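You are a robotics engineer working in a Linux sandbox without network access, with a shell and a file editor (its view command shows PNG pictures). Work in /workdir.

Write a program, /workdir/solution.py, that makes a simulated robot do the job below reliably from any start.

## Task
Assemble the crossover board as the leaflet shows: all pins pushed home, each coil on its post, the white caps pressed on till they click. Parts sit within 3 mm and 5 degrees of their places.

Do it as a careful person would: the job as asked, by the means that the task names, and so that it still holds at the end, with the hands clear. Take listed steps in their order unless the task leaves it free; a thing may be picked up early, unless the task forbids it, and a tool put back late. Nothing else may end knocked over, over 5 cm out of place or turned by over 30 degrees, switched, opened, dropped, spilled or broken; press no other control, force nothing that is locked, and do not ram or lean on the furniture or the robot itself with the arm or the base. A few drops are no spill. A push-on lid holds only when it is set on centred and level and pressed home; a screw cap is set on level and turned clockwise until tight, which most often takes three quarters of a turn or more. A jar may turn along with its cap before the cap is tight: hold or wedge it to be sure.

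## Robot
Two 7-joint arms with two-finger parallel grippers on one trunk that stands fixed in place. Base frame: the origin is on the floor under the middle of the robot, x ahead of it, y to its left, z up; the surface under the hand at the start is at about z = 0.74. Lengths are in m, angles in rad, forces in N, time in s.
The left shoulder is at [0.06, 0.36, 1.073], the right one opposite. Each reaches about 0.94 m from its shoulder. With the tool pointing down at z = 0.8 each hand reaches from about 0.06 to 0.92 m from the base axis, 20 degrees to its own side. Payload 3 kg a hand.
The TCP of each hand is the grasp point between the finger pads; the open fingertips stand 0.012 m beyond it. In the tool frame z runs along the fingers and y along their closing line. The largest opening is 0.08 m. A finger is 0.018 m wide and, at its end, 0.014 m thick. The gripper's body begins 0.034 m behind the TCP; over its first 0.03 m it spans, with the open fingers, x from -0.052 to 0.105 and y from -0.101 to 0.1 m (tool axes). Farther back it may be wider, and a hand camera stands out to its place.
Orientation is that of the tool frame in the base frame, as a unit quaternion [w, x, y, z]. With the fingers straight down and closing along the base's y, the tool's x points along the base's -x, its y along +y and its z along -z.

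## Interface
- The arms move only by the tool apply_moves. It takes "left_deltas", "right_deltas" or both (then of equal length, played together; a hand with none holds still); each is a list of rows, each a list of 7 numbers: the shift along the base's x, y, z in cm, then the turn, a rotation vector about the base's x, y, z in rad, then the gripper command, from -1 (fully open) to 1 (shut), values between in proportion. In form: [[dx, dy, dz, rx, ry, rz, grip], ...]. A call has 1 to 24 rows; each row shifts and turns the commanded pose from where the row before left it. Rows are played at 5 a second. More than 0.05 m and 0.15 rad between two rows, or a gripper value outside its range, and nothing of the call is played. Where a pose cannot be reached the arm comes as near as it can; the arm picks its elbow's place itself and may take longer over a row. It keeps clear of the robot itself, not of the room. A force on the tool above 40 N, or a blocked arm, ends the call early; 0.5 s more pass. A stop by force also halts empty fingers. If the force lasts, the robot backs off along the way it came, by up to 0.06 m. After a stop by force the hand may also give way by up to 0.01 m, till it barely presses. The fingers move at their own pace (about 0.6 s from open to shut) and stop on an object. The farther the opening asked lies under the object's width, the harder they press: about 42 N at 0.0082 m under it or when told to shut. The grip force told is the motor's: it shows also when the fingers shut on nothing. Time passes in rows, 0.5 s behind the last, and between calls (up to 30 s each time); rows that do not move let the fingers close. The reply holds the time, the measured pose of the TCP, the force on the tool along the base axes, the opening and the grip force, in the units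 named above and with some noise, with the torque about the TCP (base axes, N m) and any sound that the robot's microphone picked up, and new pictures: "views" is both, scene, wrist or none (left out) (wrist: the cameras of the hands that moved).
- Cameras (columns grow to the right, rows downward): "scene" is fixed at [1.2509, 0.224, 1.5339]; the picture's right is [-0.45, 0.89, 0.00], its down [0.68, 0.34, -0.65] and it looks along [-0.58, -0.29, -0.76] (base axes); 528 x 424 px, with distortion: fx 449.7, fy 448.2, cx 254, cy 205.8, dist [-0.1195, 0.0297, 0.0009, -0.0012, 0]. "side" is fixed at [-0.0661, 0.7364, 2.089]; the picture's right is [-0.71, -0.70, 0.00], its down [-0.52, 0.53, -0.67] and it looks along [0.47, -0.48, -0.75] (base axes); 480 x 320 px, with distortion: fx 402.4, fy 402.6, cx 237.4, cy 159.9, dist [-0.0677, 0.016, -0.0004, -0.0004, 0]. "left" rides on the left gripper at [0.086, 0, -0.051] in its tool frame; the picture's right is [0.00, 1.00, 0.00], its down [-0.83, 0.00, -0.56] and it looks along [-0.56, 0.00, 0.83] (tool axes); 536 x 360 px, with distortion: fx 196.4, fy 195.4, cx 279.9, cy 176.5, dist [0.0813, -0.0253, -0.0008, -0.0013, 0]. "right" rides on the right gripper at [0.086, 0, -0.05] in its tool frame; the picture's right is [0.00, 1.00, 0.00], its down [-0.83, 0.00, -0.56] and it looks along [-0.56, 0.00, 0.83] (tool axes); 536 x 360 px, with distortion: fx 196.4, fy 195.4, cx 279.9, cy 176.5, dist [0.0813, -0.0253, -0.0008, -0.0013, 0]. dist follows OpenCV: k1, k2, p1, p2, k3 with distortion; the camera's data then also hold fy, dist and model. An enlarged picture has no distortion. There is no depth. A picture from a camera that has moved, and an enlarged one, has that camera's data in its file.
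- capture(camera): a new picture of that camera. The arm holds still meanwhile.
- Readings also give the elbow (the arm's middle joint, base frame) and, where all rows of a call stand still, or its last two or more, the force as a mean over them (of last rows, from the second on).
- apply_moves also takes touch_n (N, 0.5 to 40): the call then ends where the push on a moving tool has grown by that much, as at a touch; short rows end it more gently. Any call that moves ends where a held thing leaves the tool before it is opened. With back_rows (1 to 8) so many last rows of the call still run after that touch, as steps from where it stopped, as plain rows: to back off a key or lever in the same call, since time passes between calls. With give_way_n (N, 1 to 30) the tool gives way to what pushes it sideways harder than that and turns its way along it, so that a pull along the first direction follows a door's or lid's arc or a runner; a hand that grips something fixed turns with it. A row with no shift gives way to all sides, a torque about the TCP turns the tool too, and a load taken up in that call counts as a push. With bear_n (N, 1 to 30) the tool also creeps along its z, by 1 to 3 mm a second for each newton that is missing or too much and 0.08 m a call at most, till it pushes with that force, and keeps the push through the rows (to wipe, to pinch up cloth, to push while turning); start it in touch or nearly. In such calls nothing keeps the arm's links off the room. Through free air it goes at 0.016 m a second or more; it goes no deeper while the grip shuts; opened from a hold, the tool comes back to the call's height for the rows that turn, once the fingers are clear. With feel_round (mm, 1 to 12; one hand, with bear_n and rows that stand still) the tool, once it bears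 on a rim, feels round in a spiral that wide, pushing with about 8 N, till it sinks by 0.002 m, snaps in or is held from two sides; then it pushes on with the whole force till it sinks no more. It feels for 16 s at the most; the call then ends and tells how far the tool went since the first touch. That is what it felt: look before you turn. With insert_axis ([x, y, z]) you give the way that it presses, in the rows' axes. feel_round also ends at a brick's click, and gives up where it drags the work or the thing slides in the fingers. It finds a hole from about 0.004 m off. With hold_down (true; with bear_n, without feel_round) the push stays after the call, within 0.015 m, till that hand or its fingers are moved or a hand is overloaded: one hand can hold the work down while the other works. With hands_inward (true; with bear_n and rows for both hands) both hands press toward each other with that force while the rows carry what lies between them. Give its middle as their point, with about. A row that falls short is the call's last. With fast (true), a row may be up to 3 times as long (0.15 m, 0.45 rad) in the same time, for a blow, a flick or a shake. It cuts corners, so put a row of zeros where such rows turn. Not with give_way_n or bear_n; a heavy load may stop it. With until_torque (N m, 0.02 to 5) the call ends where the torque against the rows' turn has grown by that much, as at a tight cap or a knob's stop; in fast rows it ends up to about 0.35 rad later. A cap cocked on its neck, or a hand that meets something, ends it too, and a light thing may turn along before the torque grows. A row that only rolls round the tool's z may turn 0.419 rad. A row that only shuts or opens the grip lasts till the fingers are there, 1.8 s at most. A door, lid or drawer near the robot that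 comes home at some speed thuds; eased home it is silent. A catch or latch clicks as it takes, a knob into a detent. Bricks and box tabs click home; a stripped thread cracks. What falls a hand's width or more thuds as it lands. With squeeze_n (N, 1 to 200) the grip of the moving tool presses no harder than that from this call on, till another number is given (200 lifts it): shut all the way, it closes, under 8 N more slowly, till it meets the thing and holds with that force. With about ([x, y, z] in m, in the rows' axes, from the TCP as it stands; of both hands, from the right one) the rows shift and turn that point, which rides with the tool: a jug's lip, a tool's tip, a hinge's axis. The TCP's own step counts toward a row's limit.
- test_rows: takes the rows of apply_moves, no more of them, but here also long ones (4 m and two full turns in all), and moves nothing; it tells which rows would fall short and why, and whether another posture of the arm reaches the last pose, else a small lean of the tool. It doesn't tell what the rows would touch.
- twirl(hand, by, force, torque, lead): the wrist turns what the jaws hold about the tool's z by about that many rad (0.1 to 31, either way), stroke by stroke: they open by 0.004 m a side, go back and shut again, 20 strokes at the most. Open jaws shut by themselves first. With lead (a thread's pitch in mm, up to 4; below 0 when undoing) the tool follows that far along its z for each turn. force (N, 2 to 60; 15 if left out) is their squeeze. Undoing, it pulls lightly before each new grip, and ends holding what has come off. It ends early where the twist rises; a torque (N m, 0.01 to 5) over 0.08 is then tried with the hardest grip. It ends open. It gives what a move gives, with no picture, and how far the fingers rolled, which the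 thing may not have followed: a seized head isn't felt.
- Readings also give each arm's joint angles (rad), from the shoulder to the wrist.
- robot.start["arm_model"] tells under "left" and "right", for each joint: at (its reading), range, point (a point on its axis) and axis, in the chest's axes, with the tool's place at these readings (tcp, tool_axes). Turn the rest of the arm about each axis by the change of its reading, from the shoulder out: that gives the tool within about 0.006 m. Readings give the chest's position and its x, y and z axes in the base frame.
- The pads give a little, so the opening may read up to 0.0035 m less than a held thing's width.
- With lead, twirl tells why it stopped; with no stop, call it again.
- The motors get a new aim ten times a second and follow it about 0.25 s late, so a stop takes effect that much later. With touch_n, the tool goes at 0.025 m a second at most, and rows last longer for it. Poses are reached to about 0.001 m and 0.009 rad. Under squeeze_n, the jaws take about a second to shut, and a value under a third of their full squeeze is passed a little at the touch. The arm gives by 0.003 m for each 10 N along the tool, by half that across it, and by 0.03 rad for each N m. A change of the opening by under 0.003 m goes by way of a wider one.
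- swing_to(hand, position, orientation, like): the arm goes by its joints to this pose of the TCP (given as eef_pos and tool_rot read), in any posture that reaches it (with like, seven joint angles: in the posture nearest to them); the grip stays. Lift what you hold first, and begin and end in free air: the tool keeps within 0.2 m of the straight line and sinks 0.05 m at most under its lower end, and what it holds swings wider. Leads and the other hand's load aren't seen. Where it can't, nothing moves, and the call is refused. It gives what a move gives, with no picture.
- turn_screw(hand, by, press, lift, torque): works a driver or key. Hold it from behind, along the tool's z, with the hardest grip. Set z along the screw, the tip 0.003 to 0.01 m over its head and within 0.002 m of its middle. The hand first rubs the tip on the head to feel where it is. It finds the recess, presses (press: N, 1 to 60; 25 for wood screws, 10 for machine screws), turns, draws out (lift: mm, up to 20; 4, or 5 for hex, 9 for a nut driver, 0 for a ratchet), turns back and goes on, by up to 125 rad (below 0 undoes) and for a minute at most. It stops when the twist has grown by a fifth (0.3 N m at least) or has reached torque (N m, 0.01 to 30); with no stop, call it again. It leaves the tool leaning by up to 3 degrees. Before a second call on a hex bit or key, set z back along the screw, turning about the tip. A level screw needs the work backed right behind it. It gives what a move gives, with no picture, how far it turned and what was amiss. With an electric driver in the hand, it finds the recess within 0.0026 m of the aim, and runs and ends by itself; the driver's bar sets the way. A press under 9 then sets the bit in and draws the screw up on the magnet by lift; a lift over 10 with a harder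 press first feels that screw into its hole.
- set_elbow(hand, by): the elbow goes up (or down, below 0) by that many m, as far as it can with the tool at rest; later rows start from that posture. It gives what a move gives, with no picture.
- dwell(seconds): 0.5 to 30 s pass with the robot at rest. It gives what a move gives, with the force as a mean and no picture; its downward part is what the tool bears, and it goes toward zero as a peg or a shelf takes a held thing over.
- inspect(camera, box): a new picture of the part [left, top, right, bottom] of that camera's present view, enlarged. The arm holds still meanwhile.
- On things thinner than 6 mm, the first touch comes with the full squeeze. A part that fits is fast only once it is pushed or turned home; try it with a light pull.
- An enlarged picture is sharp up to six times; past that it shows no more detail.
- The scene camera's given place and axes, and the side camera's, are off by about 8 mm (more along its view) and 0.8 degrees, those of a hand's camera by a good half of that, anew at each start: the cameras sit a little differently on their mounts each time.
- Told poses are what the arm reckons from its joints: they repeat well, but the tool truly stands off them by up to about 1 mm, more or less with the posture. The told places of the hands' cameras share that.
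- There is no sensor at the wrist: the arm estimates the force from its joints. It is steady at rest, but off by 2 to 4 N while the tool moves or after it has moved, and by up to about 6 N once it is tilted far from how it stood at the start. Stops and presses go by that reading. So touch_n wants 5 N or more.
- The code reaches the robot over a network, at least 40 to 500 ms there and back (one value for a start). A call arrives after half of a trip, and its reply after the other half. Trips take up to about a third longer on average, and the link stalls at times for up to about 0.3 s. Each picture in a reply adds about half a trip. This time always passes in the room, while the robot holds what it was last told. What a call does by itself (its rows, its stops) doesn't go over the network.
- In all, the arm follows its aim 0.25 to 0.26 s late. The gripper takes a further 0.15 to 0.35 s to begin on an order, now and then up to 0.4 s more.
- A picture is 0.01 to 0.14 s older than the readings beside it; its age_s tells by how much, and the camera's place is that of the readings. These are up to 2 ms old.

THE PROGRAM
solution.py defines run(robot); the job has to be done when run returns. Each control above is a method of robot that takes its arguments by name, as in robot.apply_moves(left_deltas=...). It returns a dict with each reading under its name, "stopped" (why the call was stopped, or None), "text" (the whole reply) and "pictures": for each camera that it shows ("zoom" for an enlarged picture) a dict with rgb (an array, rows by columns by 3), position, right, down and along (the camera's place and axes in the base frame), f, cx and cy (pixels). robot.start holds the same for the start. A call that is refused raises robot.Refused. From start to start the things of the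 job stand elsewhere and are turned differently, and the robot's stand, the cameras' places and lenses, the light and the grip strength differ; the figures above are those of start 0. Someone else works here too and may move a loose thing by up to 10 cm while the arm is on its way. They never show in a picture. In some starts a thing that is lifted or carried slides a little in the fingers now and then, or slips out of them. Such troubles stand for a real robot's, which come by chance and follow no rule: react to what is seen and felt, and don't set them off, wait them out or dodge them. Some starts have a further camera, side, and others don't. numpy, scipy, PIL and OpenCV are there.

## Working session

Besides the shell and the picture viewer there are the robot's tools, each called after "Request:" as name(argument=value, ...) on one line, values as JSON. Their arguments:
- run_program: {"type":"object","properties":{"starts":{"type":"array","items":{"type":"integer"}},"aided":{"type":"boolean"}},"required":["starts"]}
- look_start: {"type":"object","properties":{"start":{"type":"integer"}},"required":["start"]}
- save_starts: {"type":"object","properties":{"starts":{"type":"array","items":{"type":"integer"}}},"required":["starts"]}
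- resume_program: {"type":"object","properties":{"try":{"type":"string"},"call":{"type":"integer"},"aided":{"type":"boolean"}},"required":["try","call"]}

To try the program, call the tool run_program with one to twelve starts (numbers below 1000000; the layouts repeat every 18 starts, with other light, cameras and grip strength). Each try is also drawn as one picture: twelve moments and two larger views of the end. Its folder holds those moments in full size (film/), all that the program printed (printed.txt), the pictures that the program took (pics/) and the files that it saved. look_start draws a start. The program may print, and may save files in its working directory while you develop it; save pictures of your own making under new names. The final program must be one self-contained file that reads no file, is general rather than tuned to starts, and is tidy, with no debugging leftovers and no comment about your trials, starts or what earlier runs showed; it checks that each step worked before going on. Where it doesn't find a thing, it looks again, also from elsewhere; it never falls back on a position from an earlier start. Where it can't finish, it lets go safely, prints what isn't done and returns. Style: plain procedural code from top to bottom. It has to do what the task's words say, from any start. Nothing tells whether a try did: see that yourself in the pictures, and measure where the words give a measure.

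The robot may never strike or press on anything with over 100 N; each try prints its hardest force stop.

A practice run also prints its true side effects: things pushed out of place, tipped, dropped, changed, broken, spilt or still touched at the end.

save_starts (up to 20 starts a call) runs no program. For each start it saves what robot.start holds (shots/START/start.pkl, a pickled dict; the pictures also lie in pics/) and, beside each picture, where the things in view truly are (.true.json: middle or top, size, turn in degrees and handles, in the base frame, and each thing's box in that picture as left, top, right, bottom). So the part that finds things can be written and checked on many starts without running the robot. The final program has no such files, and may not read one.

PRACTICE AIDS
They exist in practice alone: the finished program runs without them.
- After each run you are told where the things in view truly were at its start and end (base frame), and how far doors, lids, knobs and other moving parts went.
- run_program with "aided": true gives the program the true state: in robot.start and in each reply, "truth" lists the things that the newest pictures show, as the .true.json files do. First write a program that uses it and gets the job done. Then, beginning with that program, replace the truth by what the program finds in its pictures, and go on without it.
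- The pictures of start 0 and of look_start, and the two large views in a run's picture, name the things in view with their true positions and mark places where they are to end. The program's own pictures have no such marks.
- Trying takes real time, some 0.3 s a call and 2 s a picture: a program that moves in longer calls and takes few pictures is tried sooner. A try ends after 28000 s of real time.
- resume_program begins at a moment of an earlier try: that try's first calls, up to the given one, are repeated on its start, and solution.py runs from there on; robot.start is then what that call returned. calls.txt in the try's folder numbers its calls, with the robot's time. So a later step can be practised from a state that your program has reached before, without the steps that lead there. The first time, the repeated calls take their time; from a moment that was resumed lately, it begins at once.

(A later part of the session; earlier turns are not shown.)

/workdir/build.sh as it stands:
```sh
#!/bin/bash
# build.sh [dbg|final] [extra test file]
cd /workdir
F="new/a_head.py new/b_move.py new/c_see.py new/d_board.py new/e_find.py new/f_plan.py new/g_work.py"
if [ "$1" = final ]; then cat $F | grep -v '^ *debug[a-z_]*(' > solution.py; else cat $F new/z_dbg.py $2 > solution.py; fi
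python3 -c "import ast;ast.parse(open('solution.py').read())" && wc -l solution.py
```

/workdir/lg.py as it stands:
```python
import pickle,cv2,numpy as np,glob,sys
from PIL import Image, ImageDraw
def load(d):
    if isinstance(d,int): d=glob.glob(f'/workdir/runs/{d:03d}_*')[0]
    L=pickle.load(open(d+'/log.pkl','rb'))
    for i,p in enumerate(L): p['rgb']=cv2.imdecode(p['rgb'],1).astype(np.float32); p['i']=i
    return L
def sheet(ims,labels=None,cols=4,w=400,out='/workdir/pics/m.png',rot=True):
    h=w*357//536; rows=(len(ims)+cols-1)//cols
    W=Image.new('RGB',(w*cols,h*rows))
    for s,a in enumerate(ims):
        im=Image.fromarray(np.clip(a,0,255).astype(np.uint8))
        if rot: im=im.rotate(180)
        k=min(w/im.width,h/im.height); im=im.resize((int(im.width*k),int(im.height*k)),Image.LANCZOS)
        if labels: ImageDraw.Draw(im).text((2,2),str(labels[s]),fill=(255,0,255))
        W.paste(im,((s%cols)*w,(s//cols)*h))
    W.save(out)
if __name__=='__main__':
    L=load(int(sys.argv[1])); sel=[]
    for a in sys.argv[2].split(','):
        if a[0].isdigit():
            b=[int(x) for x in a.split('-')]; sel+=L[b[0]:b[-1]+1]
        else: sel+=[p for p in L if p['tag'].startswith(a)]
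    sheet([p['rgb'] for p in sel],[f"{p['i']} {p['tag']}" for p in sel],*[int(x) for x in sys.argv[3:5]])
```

```bash
cd /workdir && awk '/STEP C1/,/STEP medium/' runs/034_start465/trace.txt | grep -v '^   \.' | cut -c1-190; cat new/f_plan.py | sed -n 1,75p; ls pics | head -50 | tr '\n' ' '
```

```text
[209] STEP C1
[214] block [ 0.7222 -0.3116] 83.3 2.0
[214] blockfit [ 0.7231 -0.3127] 82.9 0.98
[214] seen p35 red ca 0.802 -0.284 q0.98
[215] plan seat y right red capacitor [ 0.802 -0.284  0.77 ] tw1.35 lean-0 roll0 -> [0.69  0.093 0.768] tw0.96 lean-0 roll0 tilt0 [0.2]
[219] near p36 [ 1.2 -1.1  0. ] -0.1deg q1.00 err=[0.  0.2 0. ] true yaw -98.0 tilt 0
[224] STOP stopped in row 9 (right hand): the held thing left the tool; the commanded pose is now the measured one
[230] block [ 0.8011 -0.078 ] 73.2 97.9
[230] blockfit [ 0.7991 -0.0767] 73.3 0.12
[230] seen p37 red ca 0.735 -0.199 q0.31?
[241] ends red capacitor [0.201 0.027] [1.57 1.57]
[241] examined p38 red capacitor [ 0.7349 -0.1999  0.7504] z [ 0.56 -0.83  0.  ] x [0.83 0.56 0.  ] q0.83 err=[-0.  -0.  -0.6] true yaw -147.0 tilt 90
[242] plan stan x right red capacitor [ 0.735 -0.2    0.763] tw1.93 lean30 roll0 -> [ 0.663 -0.265  0.776] tw-0.28 lean-49 roll-0 tilt11 [3.5]
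[247] near p41 [-0.9  2.   0. ] 0.0deg q0.88 err=[-0.9  1.9 -0.6] true yaw -147.0 tilt 90
[272] hold p42 [-0.  -1.6 -2.4] 0.0deg q0.82 gap0.0411 err=[-0.2 -1.3 -4. ] true yaw 83.0 tilt 12
[274] touch -3.2 False
[283] seen p43 red ca 0.655 -0.262 q1.00
[294] ends red capacitor [0.28  0.017] [0.   3.14]
[294] examined p44 red capacitor [ 0.655  -0.2622  0.7715] z [0. 0. 1.] x [0.12 0.99 0.  ] q0.73 err=[-0.  -0.2  0. ] true yaw 82.0 tilt 0
[295] plan seat y right red capacitor [ 0.655 -0.262  0.77 ] tw1.29 lean-0 roll0 -> [0.69  0.093 0.768] tw0.96 lean-0 roll0 tilt0 [0.2]
[297] near p47 [0.3 0.9 0. ] -0.3deg q1.00 err=[0.3 0.7 0. ] true yaw 82.0 tilt 0
[302] hold p48 [-0.  -1.2 -0.1] 0.0deg q1.00 gap0.0214 err=[ 0.7  0.4 -0.5] true yaw 90.0 tilt 0
[302] holes [[0.66, -0.41, 0.0], [0.6, -0.53, 0.0]]
[304] touch 3.1 False
[306] pressed -0.7 True
[308] STEP medium coil


# ---------------------------------------------------------------- choosing a grip and a goal

LEANS, RISES = np.radians(np.arange(-54, 46, 3)), (0.0, 0.003, 0.006, 0.010, 0.015, 0.021)
ALL_ROUND = np.radians(np.arange(0, 360, 15))
PAD = np.array([[x, 0.0, z] for x in np.arange(-8, 9, 2) for z in np.arange(-5, 12, 2)]) / 1000
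ROOMY, TIGHT, RELEASE = 0.010, 0.004, 0.008  # by how much the fingers stand wider than the part
HANDY = np.array([0.59, -0.03])               # in front of the board, where both hands reach with ease


def span(kind, axis):
    """The part's width between fingers that close along that axis of it, on its pins if they don't fit between them."""
    return SIZE[kind][axis] + PIN * (axis == 2 and PITCH.get(kind, 1.0) < 0.02)


def grips(kind, pose, axis):
    """The tool poses that close the fingers along that axis of the part, with a cost for each."""
    face = np.array(SIZE[kind]) / 2
    centre = middle(kind, pose) - (span(kind, axis) / 2 - face[axis]) * pose[:3, 2]
    closings = np.outer([1, -1], np.eye(3)[axis])
    if is_round(kind):
        face[:2] = 0.7 * face[0] if axis == 2 else 0.003
        closings = closings if axis == 2 else turn("z", level_angle(pose) + ALL_ROUND[:, None])[..., 0]
    sideways = 0.003 * (np.arange(-2, 3) if is_round(kind) and abs(pose[2, 2]) > 0.99 else np.arange(-5, 6))
    lean, along, up = (values.ravel() for values in np.meshgrid(LEANS, sideways, RISES))
    tips = lowest(kind, pose) - centre[2] + 0.0025 + 0.012 * np.cos(lean) + 0.009 * np.abs(np.sin(lean))
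    local = np.tile(np.eye(4), (len(lean), 1, 1))
    local[:, :3, :3], local[:, 0, 3], local[:, 2, 3] = turn("y", -lean[:, None]) @ DOWN, along, tips + up
    poses, costs = [np.zeros((0, 4, 4))], [np.zeros(0)]
    for x, y, z in closings @ pose[:3, :3].T:
        if abs(z) < 0.4:
            poses.append(frame(centre, turn("z", np.arctan2(-x, y)) @ turn("x", np.arcsin(z))) @ local)
            costs.append(1.5 * np.abs(lean) + 40 * np.abs(along) + 80 * up + 5 * abs(z) + (axis == 2))
    poses, costs = np.concatenate(poses), np.concatenate(costs)
    inside = np.linalg.inv(frame(centre, pose[:3, :3])) @ poses
    face[axis] = face[axis] if is_round(kind) and axis < 2 else 1.0
    hold = (np.abs(PAD @ inside[:, :3, :3].transpose(0, 2, 1) + inside[:, None, :3, 3]) <= face).all(2).sum(1)
    poses, costs = poses[hold >= 7], (costs + 15 / np.maximum(hold, 1))[hold >= 7]
    deepest = ((apply(pose, solid(kind)) - poses[:, None, :3, 3]) * poses[:, None, :3, 2]).sum(2).min(1)
    return poses[deepest > -0.031], costs[deepest > -0.031]


def feasible(hand, poses):
    """Whether the arm can take these poses without standing far out to its side or meeting the other arm."""
    twists, outboard = twist(hand, poses), SIDE[hand] * (wrist(poses) - SHOULDER[hand])[..., 1]
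    return (reaches(hand, poses) & (twists > -1.8) & (twists < 3.3) & (wrist_bend(hand, poses) > -0.45)
            & (outboard < 0.12) & (SIDE[hand] * poses[..., 1, 3] > -0.2) & (np.abs(poses[..., 2, 1]) < 0.4))


def alike(poses, pose):
    """Which of the poses are turned nearly as the one is."""
    return np.abs(poses[:, :3, :3] - pose[:3, :3]).max((1, 2)) < 0.08


def spun(pose, angles):
    """The pose turned about the vertical through its origin by each of the angles."""
    return np.array([frame(pose[:3, 3], turn("z", angle) @ pose[:3, :3]) for angle in angles])


def resting(kind, axes, spot):
    """The pose with these axes that rests on the spot."""
    pose = frame(spot, axes) @ frame(-SIZE[kind][2] / 2 * UP)
    return raised(pose, spot[2] - apply(pose, solid(kind))[:, 2].min())


def seat_goals(hand, thing, step):
    """The part's home. Like every goal, it is a choice of poses and by how much the part may be tipped when let go."""
    if has_hidden_pins(thing["kind"]) and tilt(thing["pose"]) > 0.1:
        return []                             # a groove has to line up its pins first
    return [(spun(seat(hand, step), [0.0] if thing["kind"] in PITCH else ALL_ROUND), 0.0)]


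def free_spots(hand, thing, spots, level):
    """The best few of the spots where the part has room on that level."""
m.png m0.png m1.png m2.png m319.png m322.png 
```

```bash
cd /workdir && ls runs/00[2-6]_*/pics/*zoom.png | wc -l; ls runs/002_*/ runs/002_*/pics/*.png | tr '\n' ' ' | cut -c1-1500; python3 - <<'E'
from PIL import Image
import glob
fs=sorted(glob.glob('/workdir/runs/002_*/pics/*zoom.png'))[:12]
W=Image.new('RGB',(520*3,400*((len(fs)+2)//3)))
for i,f in enumerate(fs):
    im=Image.open(f).convert('RGB').rotate(180); im.thumbnail((520,400)); W.paste(im,(i%3*520,i//3*400))
W.save('/workdir/pics/m.png')
E
```

```text
159
runs/002_start2/pics/000_left.png runs/002_start2/pics/000_right.png runs/002_start2/pics/000_scene.png runs/002_start2/pics/000_side.png  runs/002_start2/: pics Traceback (most recent call last):
    fh = fp.fileno()
         ^^^^^^^^^
AttributeError: '_idat' object has no attribute 'fileno'

During handling of the above exception, another exception occurred:

Traceback (most recent call last):
  File "<stdin>", line 7, in <module>
ValueError: cannot write empty image
```

View /workdir/pics/m.png

```bash
cd /workdir && for d in runs/00[3-6]_*; do echo $d $(ls $d/pics/*zoom.png 2>/dev/null | wc -l) $(ls $d | tr '\n' ' '); done; python3 - <<'E'
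from PIL import Image
import glob
fs=sorted(glob.glob('/workdir/runs/003_*/pics/*zoom.png'))[:12]
W=Image.new('RGB',(500*3,360*max((len(fs)+2)//3,1)))
for i,f in enumerate(fs):
    im=Image.open(f).convert('RGB').rotate(180); im.thumbnail((500,360)); W.paste(im,(i%3*500,i//3*360))
W.save('/workdir/pics/m.png'); print(fs)
E
```

```text
runs/003_start0 7 calls.txt film film.png log.pkl pics printed.txt solution.py
runs/004_start0 26 calls.txt film film.png log.pkl pics printed.txt solution.py
runs/005_start0 14 calls.txt film film.png log.pkl pics printed.txt solution.py
runs/006_start0 112 calls.txt film film.png log.pkl pics printed.txt solution.py trace.txt
['/workdir/runs/003_start0/pics/004_zoom.png', '/workdir/runs/003_start0/pics/005_zoom.png', '/workdir/runs/003_start0/pics/006_zoom.png', '/workdir/runs/003_start0/pics/007_zoom.png', '/workdir/runs/003_start0/pics/008_zoom.png', '/workdir/runs/003_start0/pics/012_zoom.png', '/workdir/runs/003_start0/pics/015_zoom.png']
```

View /workdir/pics/m.png

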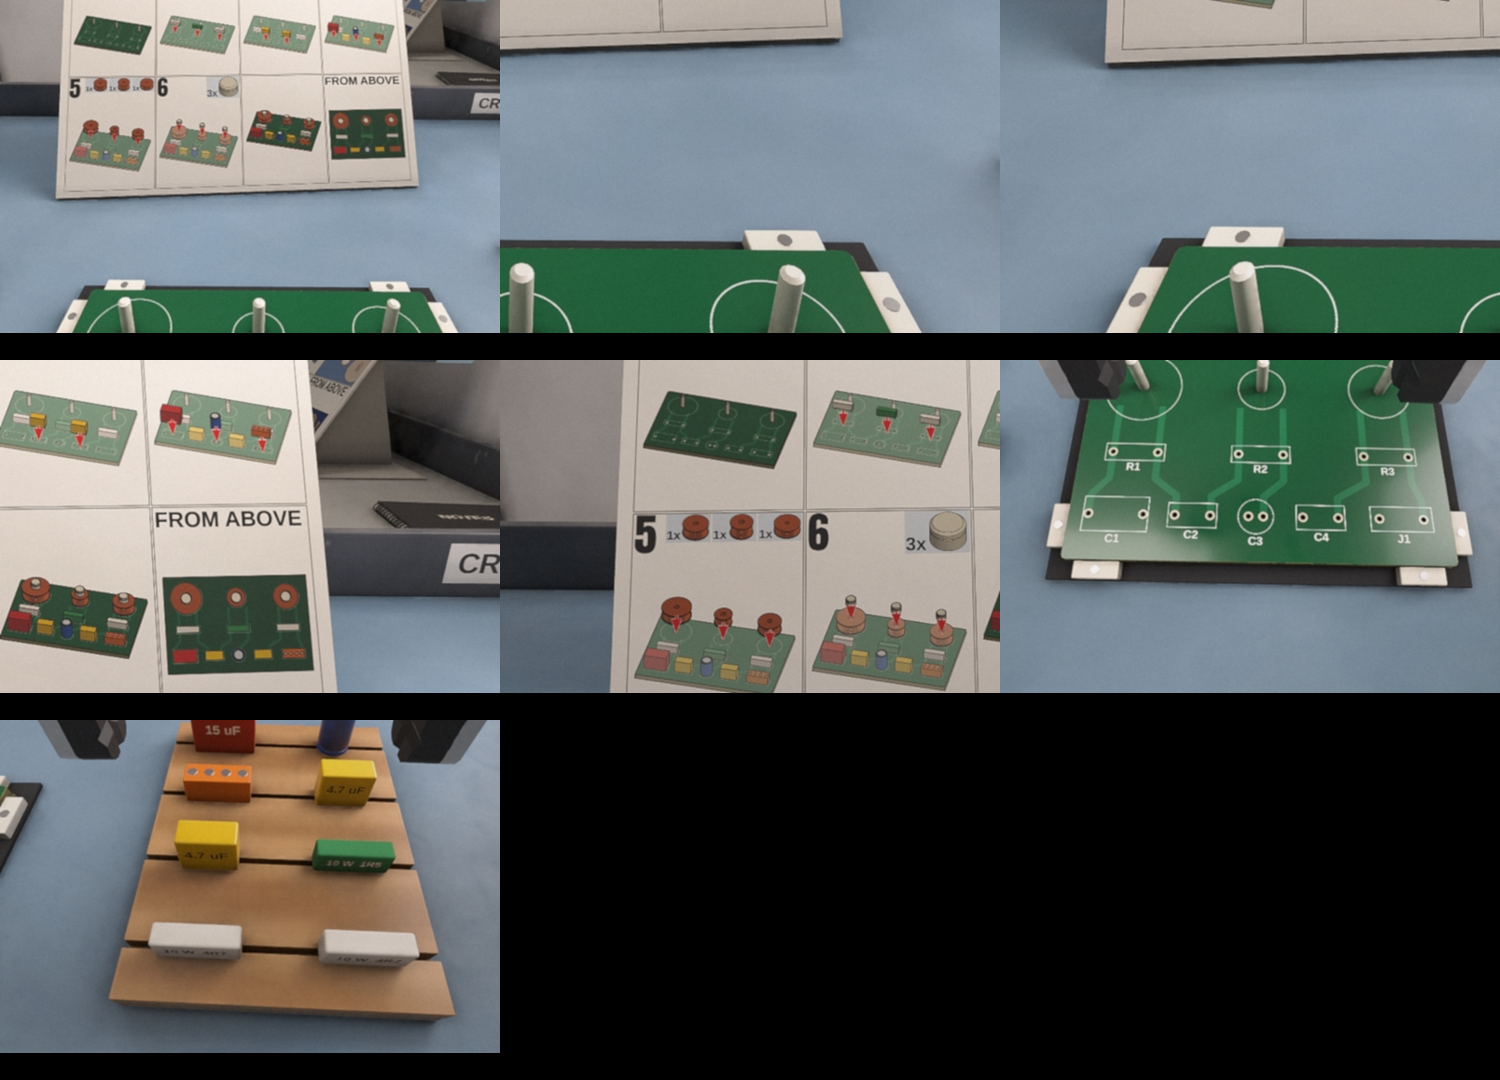

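```bash
cd /workdir && python3 - <<'E'
import lg
L=lg.load('runs/034_start465'); sel=[L[i] for i in (36,38,39,40,44,45,46,53,55)]
lg.sheet([p['rgb'] for p in sel],[f"{p['i']} {p['tag']}" for p in sel],3,440)
E
```

```text
(no output)
```

View /workdir/pics/m.png

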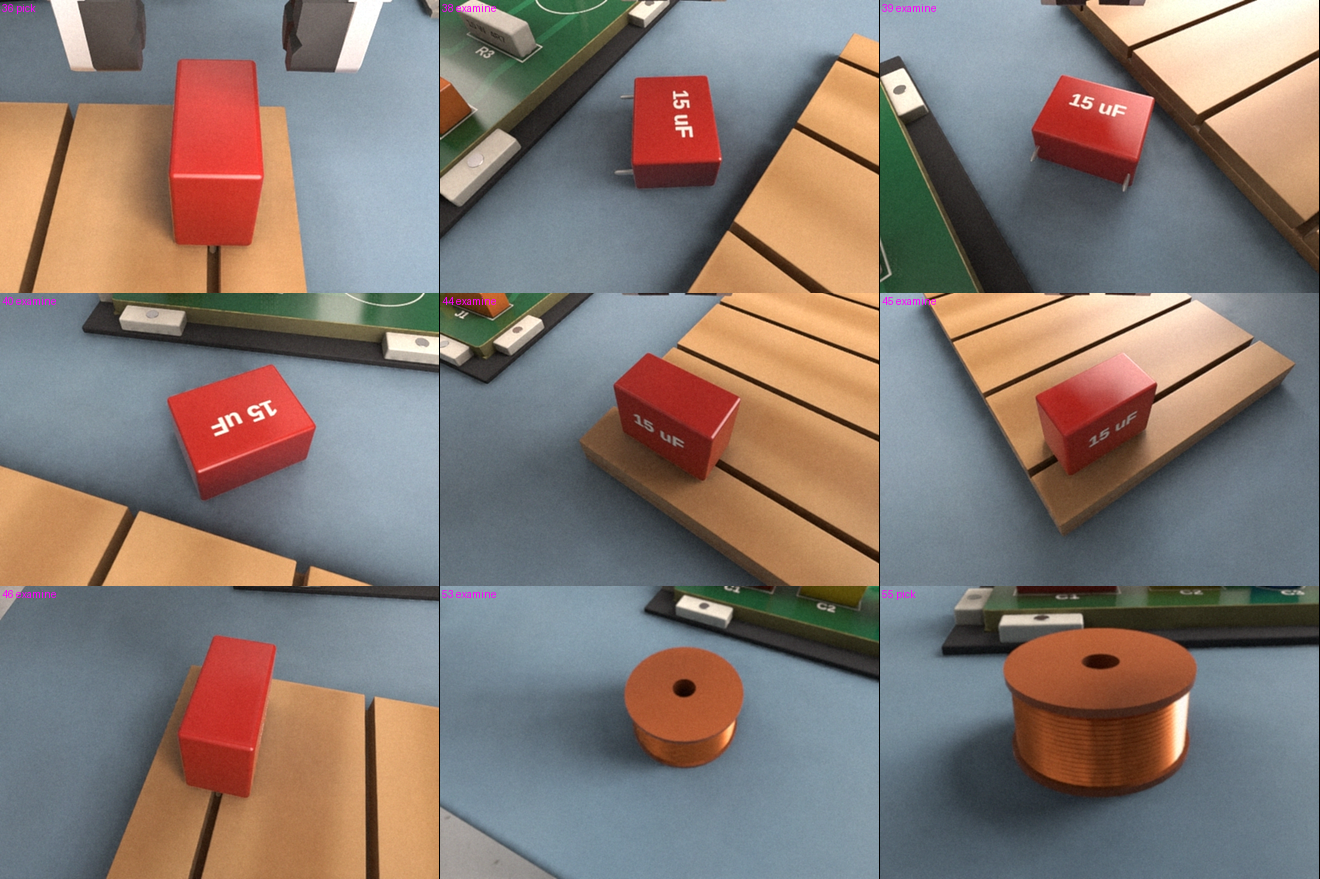

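```bash
cd /workdir && ./build.sh final && awk 'length>120' solution.py | head -3; grep -in 'debug\|trial\|pickle\|open(\|truth' solution.py | head; python3 -m pyflakes solution.py 2>&1 | head -5; cp solution.py final_035.py; rm -rf new_bak_034; cp -r new new_bak_034
```

```text
1455 solution.py
python3.13: No module named pyflakes
```

Request:
run_program(starts=[326,327,328,329,330,331,332,333,334,335,336,337], aided=false)

```text
start 326: the program ran to its end; ended at 857 s after 660 calls; force stops 0; side effects: none; picture: runs/035_start326/film.png
truly, at the start (base frame, m): large coil middle [0.837, 0.192, 0.751], turned -92.0 degrees; small coil middle [0.789, 0.291, 0.751], turned -83.0 degrees; medium coil middle [0.716, 0.201, 0.751], turned -81.0 degrees; white resistor middle [0.617, -0.243, 0.76], turned -112.0 degrees; green resistor middle [0.634, -0.332, 0.76], turned -112.0 degrees; white resistor middle [0.588, -0.313, 0.76], turned -112.0 degrees; red capacitor middle [0.756, -0.299, 0.768], turned -112.0 degrees; yellow capacitor middle [0.663, -0.261, 0.765], turned -112.0 degrees; blue capacitor middle [0.727, -0.369, 0.769], turned -112.0 degrees; yellow capacitor middle [0.681, -0.351, 0.765], turned -112.0 degrees; orange connector middle [0.709, -0.28, 0.761], turned -112.0 degrees; coil cap middle [0.557, 0.204, 0.746], turned -98.0 degrees; coil cap middle [0.61, 0.227, 0.746], turned -111.0 degrees; coil cap middle [0.658, 0.215, 0.746], turned -124.0 degrees; kitting block middle [0.672, -0.306, 0.748], turned -112.0 degrees; crossover board middle [0.745, -0.005, 0.764], turned -90.0 degrees
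truly, at the end (base frame, m): large coil middle [0.791, 0.085, 0.764], turned -106.0 degrees; small coil middle [0.791, -0.005, 0.764], turned -83.0 degrees; medium coil middle [0.792, -0.095, 0.764], turned -67.0 degrees; white resistor middle [0.737, -0.095, 0.758], turned -90.0 degrees; green resistor middle [0.736, -0.005, 0.757], turned -90.0 degrees; white resistor middle [0.736, 0.085, 0.758], turned -90.0 degrees; red capacitor middle [0.69, 0.093, 0.766], turned -90.0 degrees; yellow capacitor middle [0.69, 0.041, 0.762], turned -90.0 degrees; blue capacitor middle [0.69, -0.002, 0.767], turned -90.0 degrees; yellow capacitor middle [0.69, -0.047, 0.762], turned -90.0 degrees; orange connector middle [0.691, -0.101, 0.759], turned -90.0 degrees; coil cap middle [0.792, -0.095, 0.782], turned -112.0 degrees; coil cap middle [0.791, -0.005, 0.782], turned -126.0 degrees; coil cap middle [0.791, 0.085, 0.782], turned -137.0 degrees; kitting block middle [0.671, -0.306, 0.748], turned -112.0 degrees

start 327: the program ran to its end; ended at 649 s after 431 calls; force stops 0; side effects: none; picture: runs/035_start327/film.png
truly, at the start (base frame, m): large coil middle [0.812, 0.211, 0.751], turned -79.0 degrees; small coil middle [0.707, 0.193, 0.751], turned -54.0 degrees; medium coil middle [0.602, 0.15, 0.751], turned -108.0 degrees; white resistor middle [0.652, -0.218, 0.76], turned -127.0 degrees; green resistor middle [0.646, -0.309, 0.76], turned -127.0 degrees; white resistor middle [0.606, -0.279, 0.76], turned -127.0 degrees; red capacitor middle [0.771, -0.309, 0.768], turned -127.0 degrees; yellow capacitor middle [0.692, -0.248, 0.765], turned -127.0 degrees; blue capacitor middle [0.726, -0.369, 0.769], turned -127.0 degrees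; yellow capacitor middle [0.686, -0.339, 0.765], turned -127.0 degrees; orange connector middle [0.731, -0.279, 0.761], turned -127.0 degrees; coil cap middle [0.724, 0.247, 0.746], turned -61.0 degrees; coil cap middle [0.582, 0.25, 0.746], turned -109.0 degrees; coil cap middle [0.634, 0.274, 0.746], turned -83.0 degrees; kitting block middle [0.689, -0.294, 0.748], turned -127.0 degrees; crossover board middle [0.745, -0.005, 0.764], turned -90.0 degrees
truly, at the end (base frame, m): large coil middle [0.792, 0.086, 0.764], turned -93.0 degrees; small coil middle [0.791, -0.004, 0.764], turned -52.0 degrees; medium coil middle [0.791, -0.095, 0.764], turned -108.0 degrees; white resistor middle [0.737, -0.095, 0.757], turned -90.0 degrees; green resistor middle [0.737, -0.005, 0.758], turned -90.0 degrees; white resistor middle [0.736, 0.085, 0.758], turned -90.0 degrees; red capacitor middle [0.69, 0.093, 0.766], turned -90.0 degrees; yellow capacitor middle [0.691, -0.046, 0.762], turned -90.0 degrees; blue capacitor middle [0.691, -0.002, 0.767], turned -90.0 degrees; yellow capacitor middle [0.691, 0.041, 0.762], turned -90.0 degrees; orange connector middle [0.691, -0.101, 0.759], turned -90.0 degrees; coil cap middle [0.791, 0.085, 0.782], turned -76.0 degrees; coil cap middle [0.792, -0.095, 0.782], turned -110.0 degrees; coil cap middle [0.792, -0.005, 0.782], turned -82.0 degrees; kitting block middle [0.688, -0.293, 0.748], turned -127.0 degrees

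start 328: the program ran to its end; ended at 556 s after 409 calls; force stops 0; side effects: none; picture: runs/035_start328/film.png
truly, at the start (base frame, m): large coil middle [0.824, 0.218, 0.751], turned -118.0 degrees; small coil middle [0.804, 0.323, 0.751], turned -80.0 degrees; medium coil middle [0.59, 0.119, 0.751], turned -120.0 degrees; white resistor middle [0.686, -0.285, 0.76], turned -74.0 degrees; green resistor middle [0.755, -0.344, 0.76], turned -74.0 degrees; white resistor middle [0.707, -0.358, 0.76], turned -74.0 degrees; red capacitor middle [0.83, -0.243, 0.768], turned -74.0 degrees; yellow capacitor middle [0.734, -0.271, 0.765], turned -74.0 degrees; blue capacitor middle [0.851, -0.317, 0.769], turned -74.0 degrees; yellow capacitor middle [0.803, -0.33, 0.765], turned -74.0 degrees; orange connector middle [0.782, -0.257, 0.761], turned -74.0 degrees; coil cap middle [0.743, 0.246, 0.746], turned -53.0 degrees; coil cap middle [0.674, 0.251, 0.746], turned -60.0 degrees; coil cap middle [0.691, 0.19, 0.746], turned -60.0 degrees; crossover board middle [0.745, -0.005, 0.764], turned -90.0 degrees; kitting block middle [0.768, -0.301, 0.748], turned -74.0 degrees
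truly, at the end (base frame, m): large coil middle [0.791, 0.085, 0.764], turned -134.0 degrees; small coil middle [0.791, -0.005, 0.764], turned -66.0 degrees; medium coil middle [0.791, -0.095, 0.764], turned -105.0 degrees; white resistor middle [0.737, 0.085, 0.758], turned -90.0 degrees; green resistor middle [0.737, -0.005, 0.758], turned -90.0 degrees; white resistor middle [0.736, -0.095, 0.758], turned -90.0 degrees; red capacitor middle [0.691, 0.092, 0.766], turned -90.0 degrees; yellow capacitor middle [0.691, 0.041, 0.762], turned -90.0 degrees; blue capacitor middle [0.691, -0.002, 0.767], turned -90.0 degrees; yellow capacitor middle [0.69, -0.046, 0.762], turned -90.0 degrees; orange connector middle [0.69, -0.101, 0.759], turned -90.0 degrees; coil cap middle [0.792, 0.085, 0.782], turned -69.0 degrees; coil cap middle [0.791, -0.095, 0.782], turned -60.0 degrees; coil cap middle [0.792, -0.005, 0.782], turned -60.0 degrees; kitting block middle [0.768, -0.3, 0.748], turned -74.0 degrees

start 329: the program ran to its end; ended at 599 s after 430 calls; force stops 0; side effects: none; picture: runs/035_start329/film.png
truly, at the start (base frame, m): large coil middle [0.823, 0.217, 0.751], turned -122.0 degrees; small coil middle [0.771, 0.35, 0.751], turned -54.0 degrees; medium coil middle [0.696, 0.201, 0.751], turned -79.0 degrees; white resistor middle [0.722, -0.271, 0.76], turned -79.0 degrees; green resistor middle [0.786, -0.336, 0.76], turned -79.0 degrees; white resistor middle [0.737, -0.345, 0.76], turned -79.0 degrees; red capacitor middle [0.869, -0.241, 0.768], turned -79.0 degrees; yellow capacitor middle [0.771, -0.261, 0.765], turned -79.0 degrees; blue capacitor middle [0.884, -0.316, 0.769], turned -79.0 degrees; yellow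 capacitor middle [0.835, -0.326, 0.765], turned -79.0 degrees; orange connector middle [0.82, -0.251, 0.761], turned -79.0 degrees; coil cap middle [0.591, 0.147, 0.746], turned -97.0 degrees; coil cap middle [0.746, 0.287, 0.746], turned -117.0 degrees; coil cap middle [0.678, 0.364, 0.746], turned -113.0 degrees; crossover board middle [0.745, -0.005, 0.764], turned -90.0 degrees; kitting block middle [0.803, -0.293, 0.748], turned -79.0 degrees
truly, at the end (base frame, m): large coil middle [0.791, 0.085, 0.764], turned 164.0 degrees; small coil middle [0.792, -0.005, 0.764], turned -54.0 degrees; medium coil middle [0.792, -0.094, 0.764], turned -79.0 degrees; white resistor middle [0.736, 0.085, 0.757], turned -90.0 degrees; green resistor middle [0.737, -0.005, 0.758], turned -90.0 degrees; white resistor middle [0.737, -0.095, 0.758], turned -90.0 degrees; red capacitor middle [0.69, 0.093, 0.766], turned -90.0 degrees; yellow capacitor middle [0.69, 0.041, 0.762], turned -90.0 degrees; blue capacitor middle [0.691, -0.002, 0.766], turned -90.0 degrees; yellow capacitor middle [0.691, -0.046, 0.762], turned -90.0 degrees; orange connector middle [0.691, -0.101, 0.758], turned -90.0 degrees; coil cap middle [0.792, -0.095, 0.782], turned -83.0 degrees; coil cap middle [0.791, 0.085, 0.782], turned -132.0 degrees; coil cap middle [0.792, -0.005, 0.782], turned -127.0 degrees; kitting block middle [0.804, -0.293, 0.748], turned -78.0 degrees

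start 330: the program ran to its end; ended at 655 s after 436 calls; force stops 0; side effects: none; picture: runs/035_start330/film.png
truly, at the start (base frame, m): large coil middle [0.877, 0.2, 0.751], turned -65.0 degrees; small coil middle [0.581, 0.182, 0.751], turned -90.0 degrees; medium coil middle [0.696, 0.185, 0.751], turned -107.0 degrees; white resistor middle [0.587, -0.233, 0.76], turned -96.0 degrees; green resistor middle [0.629, -0.314, 0.76], turned -96.0 degrees; white resistor middle [0.58, -0.309, 0.76], turned -96.0 degrees; red capacitor middle [0.736, -0.248, 0.768], turned -96.0 degrees; yellow capacitor middle [0.637, -0.238, 0.765], turned -96.0 degrees; blue capacitor middle [0.729, -0.324, 0.769], turned -96.0 degrees; yellow capacitor middle [0.679, -0.319, 0.765], turned -96.0 degrees; orange connector middle [0.686, -0.243, 0.761], turned -96.0 degrees; coil cap middle [0.607, 0.084, 0.746], turned -93.0 degrees; coil cap middle [0.682, 0.3, 0.746], turned -96.0 degrees; coil cap middle [0.769, 0.304, 0.746], turned -117.0 degrees; kitting block middle [0.658, -0.278, 0.748], turned -96.0 degrees; crossover board middle [0.745, -0.005, 0.764], turned -90.0 degrees
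truly, at the end (base frame, m): large coil middle [0.792, 0.086, 0.764], turned -81.0 degrees; small coil middle [0.791, -0.004, 0.764], turned -90.0 degrees; medium coil middle [0.791, -0.094, 0.764], turned -107.0 degrees; white resistor middle [0.737, -0.095, 0.758], turned -90.0 degrees; green resistor middle [0.737, -0.004, 0.758], turned -90.0 degrees; white resistor middle [0.737, 0.085, 0.758], turned -90.0 degrees; red capacitor middle [0.691, 0.094, 0.766], turned -90.0 degrees; yellow capacitor middle [0.691, 0.041, 0.762], turned -90.0 degrees; blue capacitor middle [0.691, -0.001, 0.767], turned -90.0 degrees; yellow capacitor middle [0.691, -0.046, 0.762], turned -90.0 degrees; orange connector middle [0.691, -0.1, 0.759], turned -90.0 degrees; coil cap middle [0.792, -0.094, 0.782], turned -79.0 degrees; coil cap middle [0.792, -0.004, 0.782], turned -111.0 degrees; coil cap middle [0.792, 0.086, 0.782], turned -132.0 degrees; kitting block middle [0.658, -0.279, 0.748], turned -96.0 degrees

start 331: the program ran to its end; ended at 2603 s after 1355 calls; force stops 0; side effects: none; picture: runs/035_start331/film.png
truly, at the start (base frame, m): large coil middle [0.853, 0.192, 0.751], turned -104.0 degrees; small coil middle [0.773, 0.322, 0.751], turned -86.0 degrees; medium coil middle [0.685, 0.216, 0.751], turned -93.0 degrees; white resistor middle [0.71, -0.277, 0.76], turned -67.0 degrees; green resistor middle [0.786, -0.328, 0.76], turned -67.0 degrees; white resistor middle [0.74, -0.347, 0.76], turned -67.0 degrees; red capacitor middle [0.848, -0.219, 0.768], turned -67.0 degrees; yellow capacitor middle [0.756, -0.258, 0.765], turned -67.0 degrees; blue capacitor middle [0.878, -0.289, 0.769], turned -67.0 degrees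; yellow capacitor middle [0.832, -0.308, 0.765], turned -67.0 degrees; orange connector middle [0.802, -0.238, 0.761], turned -67.0 degrees; coil cap middle [0.591, 0.09, 0.746], turned -86.0 degrees; coil cap middle [0.624, 0.237, 0.746], turned -79.0 degrees; coil cap middle [0.75, 0.177, 0.746], turned -64.0 degrees; crossover board middle [0.745, -0.005, 0.764], turned -90.0 degrees; kitting block middle [0.794, -0.283, 0.748], turned -67.0 degrees
truly, at the end (base frame, m): large coil middle [0.792, 0.085, 0.764], turned 127.0 degrees; small coil middle [0.793, -0.005, 0.764], turned -85.0 degrees; medium coil middle [0.793, -0.095, 0.764], turned 106.0 degrees; white resistor middle [0.737, 0.085, 0.758], turned -90.0 degrees; green resistor middle [0.737, -0.005, 0.758], turned -90.0 degrees; white resistor middle [0.737, -0.095, 0.757], turned -90.0 degrees; red capacitor middle [0.692, 0.093, 0.765], turned -90.0 degrees; yellow capacitor middle [0.691, 0.041, 0.762], turned -90.0 degrees; blue capacitor middle [0.691, -0.002, 0.766], turned -90.0 degrees; yellow capacitor middle [0.691, -0.046, 0.762], turned -90.0 degrees; orange connector middle [0.691, -0.101, 0.759], turned -90.0 degrees; coil cap middle [0.792, -0.005, 0.782], turned -66.0 degrees; coil cap middle [0.792, -0.095, 0.782], turned -76.0 degrees; coil cap middle [0.783, 0.101, 0.785], turned 146.0 degrees; kitting block middle [0.794, -0.283, 0.748], turned -67.0 degrees
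Stopped: there is no way to get at the cap where it is. Not done: cap on the large coil.

start 332: the program ran to its end; ended at 698 s after 456 calls; force stops 0; side effects: none; picture: runs/035_start332/film.png
truly, at the start (base frame, m): large coil middle [0.857, 0.233, 0.751], turned -99.0 degrees; small coil middle [0.709, 0.315, 0.751], turned -92.0 degrees; medium coil middle [0.739, 0.23, 0.751], turned -98.0 degrees; white resistor middle [0.625, -0.241, 0.76], turned -95.0 degrees; green resistor middle [0.668, -0.321, 0.76], turned -95.0 degrees; white resistor middle [0.618, -0.316, 0.76], turned -95.0 degrees; red capacitor middle [0.774, -0.254, 0.768], turned -95.0 degrees; yellow capacitor middle [0.675, -0.245, 0.765], turned -95.0 degrees; blue capacitor middle [0.768, -0.329, 0.769], turned -95.0 degrees; yellow capacitor middle [0.718, -0.325, 0.765], turned -95.0 degrees; orange connector middle [0.725, -0.249, 0.761], turned -95.0 degrees; coil cap middle [0.631, 0.186, 0.746], turned -77.0 degrees; coil cap middle [0.598, 0.138, 0.746], turned -90.0 degrees; coil cap middle [0.639, 0.233, 0.746], turned -98.0 degrees; crossover board middle [0.745, -0.005, 0.764], turned -90.0 degrees; kitting block middle [0.696, -0.285, 0.748], turned -95.0 degrees
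truly, at the end (base frame, m): large coil middle [0.792, 0.086, 0.764], turned -156.0 degrees; small coil middle [0.791, -0.003, 0.764], turned -38.0 degrees; medium coil middle [0.792, -0.094, 0.764], turned 101.0 degrees; white resistor middle [0.736, -0.094, 0.757], turned -90.0 degrees; green resistor middle [0.736, -0.004, 0.758], turned -90.0 degrees; white resistor middle [0.736, 0.086, 0.758], turned -90.0 degrees; red capacitor middle [0.69, 0.094, 0.766], turned -90.0 degrees; yellow capacitor middle [0.69, 0.042, 0.762], turned -90.0 degrees; blue capacitor middle [0.69, -0.001, 0.767], turned -90.0 degrees; yellow capacitor middle [0.69, -0.045, 0.762], turned -90.0 degrees; orange connector middle [0.69, -0.1, 0.759], turned -90.0 degrees; coil cap middle [0.791, 0.086, 0.782], turned -92.0 degrees; coil cap middle [0.791, -0.094, 0.782], turned -91.0 degrees; coil cap middle [0.791, -0.004, 0.782], turned -97.0 degrees; kitting block middle [0.696, -0.285, 0.748], turned -95.0 degrees

start 333: the program ran to its end; ended at 676 s after 441 calls; force stops 0; side effects: none; picture: runs/035_start333/film.png
truly, at the start (base frame, m): large coil middle [0.813, 0.271, 0.751], turned -94.0 degrees; small coil middle [0.795, 0.341, 0.751], turned -82.0 degrees; medium coil middle [0.702, 0.24, 0.751], turned -108.0 degrees; white resistor middle [0.616, -0.215, 0.76], turned -90.0 degrees; green resistor middle [0.666, -0.291, 0.76], turned -90.0 degrees; white resistor middle [0.616, -0.291, 0.76], turned -90.0 degrees; red capacitor middle [0.766, -0.215, 0.768], turned -90.0 degrees; yellow capacitor middle [0.666, -0.215, 0.765], turned -90.0 degrees; blue capacitor middle [0.766, -0.291, 0.769], turned -90.0 degrees; yellow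 capacitor middle [0.716, -0.291, 0.765], turned -90.0 degrees; orange connector middle [0.716, -0.215, 0.761], turned -90.0 degrees; coil cap middle [0.606, 0.221, 0.746], turned -121.0 degrees; coil cap middle [0.723, 0.307, 0.746], turned -66.0 degrees; coil cap middle [0.555, 0.272, 0.746], turned -68.0 degrees; kitting block middle [0.691, -0.253, 0.748], turned -90.0 degrees; crossover board middle [0.745, -0.005, 0.764], turned -90.0 degrees
truly, at the end (base frame, m): large coil middle [0.791, 0.085, 0.764], turned -106.0 degrees; small coil middle [0.791, -0.005, 0.764], turned -74.0 degrees; medium coil middle [0.792, -0.095, 0.764], turned 84.0 degrees; white resistor middle [0.737, -0.095, 0.758], turned -90.0 degrees; green resistor middle [0.736, -0.005, 0.758], turned -90.0 degrees; white resistor middle [0.736, 0.085, 0.758], turned -90.0 degrees; red capacitor middle [0.69, 0.093, 0.766], turned -90.0 degrees; yellow capacitor middle [0.69, 0.041, 0.762], turned -90.0 degrees; blue capacitor middle [0.69, -0.002, 0.767], turned -90.0 degrees; yellow capacitor middle [0.69, -0.046, 0.762], turned -90.0 degrees; orange connector middle [0.691, -0.101, 0.758], turned -90.0 degrees; coil cap middle [0.791, -0.005, 0.782], turned -120.0 degrees; coil cap middle [0.791, 0.085, 0.782], turned -86.0 degrees; coil cap middle [0.792, -0.095, 0.782], turned -68.0 degrees; kitting block middle [0.691, -0.253, 0.748], turned -90.0 degrees

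start 334: the program ran to its end; ended at 578 s after 403 calls; force stops 0; side effects: none; picture: runs/035_start334/film.png
truly, at the start (base frame, m): large coil middle [0.823, 0.254, 0.751], turned -66.0 degrees; small coil middle [0.785, 0.333, 0.751], turned -119.0 degrees; medium coil middle [0.745, 0.23, 0.751], turned -94.0 degrees; white resistor middle [0.609, -0.237, 0.76], turned -82.0 degrees; green resistor middle [0.67, -0.305, 0.76], turned -82.0 degrees; white resistor middle [0.62, -0.312, 0.76], turned -82.0 degrees; red capacitor middle [0.758, -0.216, 0.768], turned -82.0 degrees; yellow capacitor middle [0.659, -0.23, 0.765], turned -82.0 degrees; blue capacitor middle [0.769, -0.291, 0.769], turned -82.0 degrees; yellow capacitor middle [0.719, -0.298, 0.765], turned -82.0 degrees; orange connector middle [0.708, -0.223, 0.761], turned -82.0 degrees; coil cap middle [0.63, 0.165, 0.746], turned -88.0 degrees; coil cap middle [0.731, 0.296, 0.746], turned -76.0 degrees; coil cap middle [0.668, 0.354, 0.746], turned -55.0 degrees; kitting block middle [0.689, -0.264, 0.748], turned -82.0 degrees; crossover board middle [0.745, -0.005, 0.764], turned -90.0 degrees
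truly, at the end (base frame, m): large coil middle [0.792, 0.086, 0.764], turned -141.0 degrees; small coil middle [0.791, -0.004, 0.764], turned -105.0 degrees; medium coil middle [0.791, -0.094, 0.764], turned -91.0 degrees; white resistor middle [0.737, -0.095, 0.759], turned -90.0 degrees; green resistor middle [0.736, -0.005, 0.758], turned -90.0 degrees; white resistor middle [0.736, 0.085, 0.758], turned -90.0 degrees; red capacitor middle [0.69, 0.093, 0.767], turned -90.0 degrees; yellow capacitor middle [0.69, 0.041, 0.762], turned -90.0 degrees; blue capacitor middle [0.69, -0.002, 0.767], turned -90.0 degrees; yellow capacitor middle [0.691, -0.046, 0.762], turned -90.0 degrees; orange connector middle [0.691, -0.101, 0.759], turned -90.0 degrees; coil cap middle [0.792, -0.095, 0.782], turned -162.0 degrees; coil cap middle [0.791, 0.085, 0.782], turned -93.0 degrees; coil cap middle [0.791, -0.005, 0.782], turned -55.0 degrees; kitting block middle [0.689, -0.264, 0.748], turned -82.0 degrees

start 335: the program ran to its end; ended at 571 s after 414 calls; force stops 0; side effects: none; picture: runs/035_start335/film.png
truly, at the start (base frame, m): large coil middle [0.833, 0.199, 0.751], turned -74.0 degrees; small coil middle [0.716, 0.285, 0.751], turned -94.0 degrees; medium coil middle [0.75, 0.211, 0.751], turned -84.0 degrees; white resistor middle [0.695, -0.269, 0.76], turned -78.0 degrees; green resistor middle [0.76, -0.333, 0.76], turned -78.0 degrees; white resistor middle [0.712, -0.343, 0.76], turned -78.0 degrees; red capacitor middle [0.842, -0.237, 0.768], turned -78.0 degrees; yellow capacitor middle [0.744, -0.258, 0.765], turned -78.0 degrees; blue capacitor middle [0.858, -0.311, 0.769], turned -78.0 degrees; yellow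 capacitor middle [0.809, -0.322, 0.765], turned -78.0 degrees; orange connector middle [0.793, -0.248, 0.761], turned -78.0 degrees; coil cap middle [0.583, 0.081, 0.746], turned -91.0 degrees; coil cap middle [0.677, 0.188, 0.746], turned -98.0 degrees; coil cap middle [0.76, 0.325, 0.746], turned -94.0 degrees; crossover board middle [0.745, -0.005, 0.764], turned -90.0 degrees; kitting block middle [0.777, -0.29, 0.748], turned -78.0 degrees
truly, at the end (base frame, m): large coil middle [0.791, 0.085, 0.764], turned -89.0 degrees; small coil middle [0.791, -0.005, 0.764], turned -78.0 degrees; medium coil middle [0.791, -0.095, 0.764], turned 127.0 degrees; white resistor middle [0.737, 0.084, 0.758], turned -90.0 degrees; green resistor middle [0.737, -0.005, 0.758], turned -90.0 degrees; white resistor middle [0.737, -0.095, 0.758], turned -90.0 degrees; red capacitor middle [0.691, 0.093, 0.766], turned -90.0 degrees; yellow capacitor middle [0.691, 0.04, 0.762], turned -90.0 degrees; blue capacitor middle [0.691, -0.002, 0.767], turned -90.0 degrees; yellow capacitor middle [0.691, -0.046, 0.762], turned -90.0 degrees; orange connector middle [0.691, -0.102, 0.759], turned -90.0 degrees; coil cap middle [0.792, -0.095, 0.782], turned -77.0 degrees; coil cap middle [0.792, -0.005, 0.782], turned -98.0 degrees; coil cap middle [0.792, 0.085, 0.782], turned -109.0 degrees; kitting block middle [0.777, -0.29, 0.748], turned -77.0 degrees

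start 336: the program ran to its end; ended at 642 s after 421 calls; force stops 0; side effects: none; picture: runs/035_start336/film.png
truly, at the start (base frame, m): large coil middle [0.814, 0.265, 0.751], turned -125.0 degrees; small coil middle [0.689, 0.337, 0.751], turned -79.0 degrees; medium coil middle [0.709, 0.226, 0.751], turned -90.0 degrees; white resistor middle [0.654, -0.236, 0.76], turned -90.0 degrees; green resistor middle [0.704, -0.312, 0.76], turned -90.0 degrees; white resistor middle [0.654, -0.312, 0.76], turned -90.0 degrees; red capacitor middle [0.804, -0.236, 0.768], turned -90.0 degrees; yellow capacitor middle [0.704, -0.236, 0.765], turned -90.0 degrees; blue capacitor middle [0.804, -0.312, 0.769], turned -90.0 degrees; yellow capacitor middle [0.754, -0.312, 0.765], turned -90.0 degrees; orange connector middle [0.754, -0.236, 0.761], turned -90.0 degrees; coil cap middle [0.594, 0.104, 0.746], turned -86.0 degrees; coil cap middle [0.648, 0.26, 0.746], turned -92.0 degrees; coil cap middle [0.648, 0.187, 0.746], turned -118.0 degrees; kitting block middle [0.729, -0.274, 0.748], turned -90.0 degrees; crossover board middle [0.745, -0.005, 0.764], turned -90.0 degrees
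truly, at the end (base frame, m): large coil middle [0.792, 0.085, 0.764], turned 160.0 degrees; small coil middle [0.791, -0.005, 0.764], turned -65.0 degrees; medium coil middle [0.791, -0.095, 0.764], turned 105.0 degrees; white resistor middle [0.737, -0.095, 0.758], turned -90.0 degrees; green resistor middle [0.737, -0.005, 0.758], turned -90.0 degrees; white resistor middle [0.737, 0.085, 0.758], turned -90.0 degrees; red capacitor middle [0.691, 0.092, 0.766], turned -90.0 degrees; yellow capacitor middle [0.691, 0.041, 0.762], turned -90.0 degrees; blue capacitor middle [0.691, -0.003, 0.767], turned -90.0 degrees; yellow capacitor middle [0.691, -0.047, 0.762], turned -90.0 degrees; orange connector middle [0.691, -0.101, 0.759], turned -90.0 degrees; coil cap middle [0.792, -0.095, 0.782], turned -71.0 degrees; coil cap middle [0.792, -0.005, 0.782], turned -92.0 degrees; coil cap middle [0.792, 0.085, 0.782], turned -133.0 degrees; kitting block middle [0.729, -0.274, 0.748], turned -90.0 degrees

start 337: the program ran to its end; ended at 625 s after 410 calls; force stops 0; side effects: none; picture: runs/035_start337/film.png
truly, at the start (base frame, m): large coil middle [0.823, 0.251, 0.751], turned -89.0 degrees; small coil middle [0.741, 0.328, 0.751], turned -63.0 degrees; medium coil middle [0.613, 0.147, 0.751], turned -124.0 degrees; white resistor middle [0.699, -0.275, 0.76], turned -91.0 degrees; green resistor middle [0.748, -0.351, 0.76], turned -91.0 degrees; white resistor middle [0.698, -0.351, 0.76], turned -91.0 degrees; red capacitor middle [0.849, -0.277, 0.768], turned -91.0 degrees; yellow capacitor middle [0.749, -0.275, 0.765], turned -91.0 degrees; blue capacitor middle [0.848, -0.353, 0.769], turned -91.0 degrees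; yellow capacitor middle [0.798, -0.352, 0.765], turned -91.0 degrees; orange connector middle [0.799, -0.276, 0.761], turned -91.0 degrees; coil cap middle [0.682, 0.177, 0.746], turned -69.0 degrees; coil cap middle [0.72, 0.23, 0.746], turned -95.0 degrees; coil cap middle [0.668, 0.247, 0.746], turned -85.0 degrees; kitting block middle [0.773, -0.314, 0.748], turned -91.0 degrees; crossover board middle [0.745, -0.005, 0.764], turned -90.0 degrees
truly, at the end (base frame, m): large coil middle [0.791, 0.086, 0.764], turned -104.0 degrees; small coil middle [0.791, -0.004, 0.764], turned -46.0 degrees; medium coil middle [0.792, -0.095, 0.764], turned 161.0 degrees; white resistor middle [0.737, -0.095, 0.758], turned -90.0 degrees; green resistor middle [0.736, -0.004, 0.758], turned -90.0 degrees; white resistor middle [0.736, 0.086, 0.758], turned -90.0 degrees; red capacitor middle [0.69, 0.093, 0.765], turned -90.0 degrees; yellow capacitor middle [0.69, 0.042, 0.762], turned -90.0 degrees; blue capacitor middle [0.69, -0.002, 0.767], turned -90.0 degrees; yellow capacitor middle [0.691, -0.046, 0.762], turned -90.0 degrees; orange connector middle [0.691, -0.101, 0.759], turned -90.0 degrees; coil cap middle [0.791, -0.005, 0.782], turned -68.0 degrees; coil cap middle [0.791, 0.085, 0.782], turned -110.0 degrees; coil cap middle [0.792, -0.095, 0.782], turned -83.0 degrees; kitting block middle [0.773, -0.314, 0.748], turned -91.0 degrees
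```

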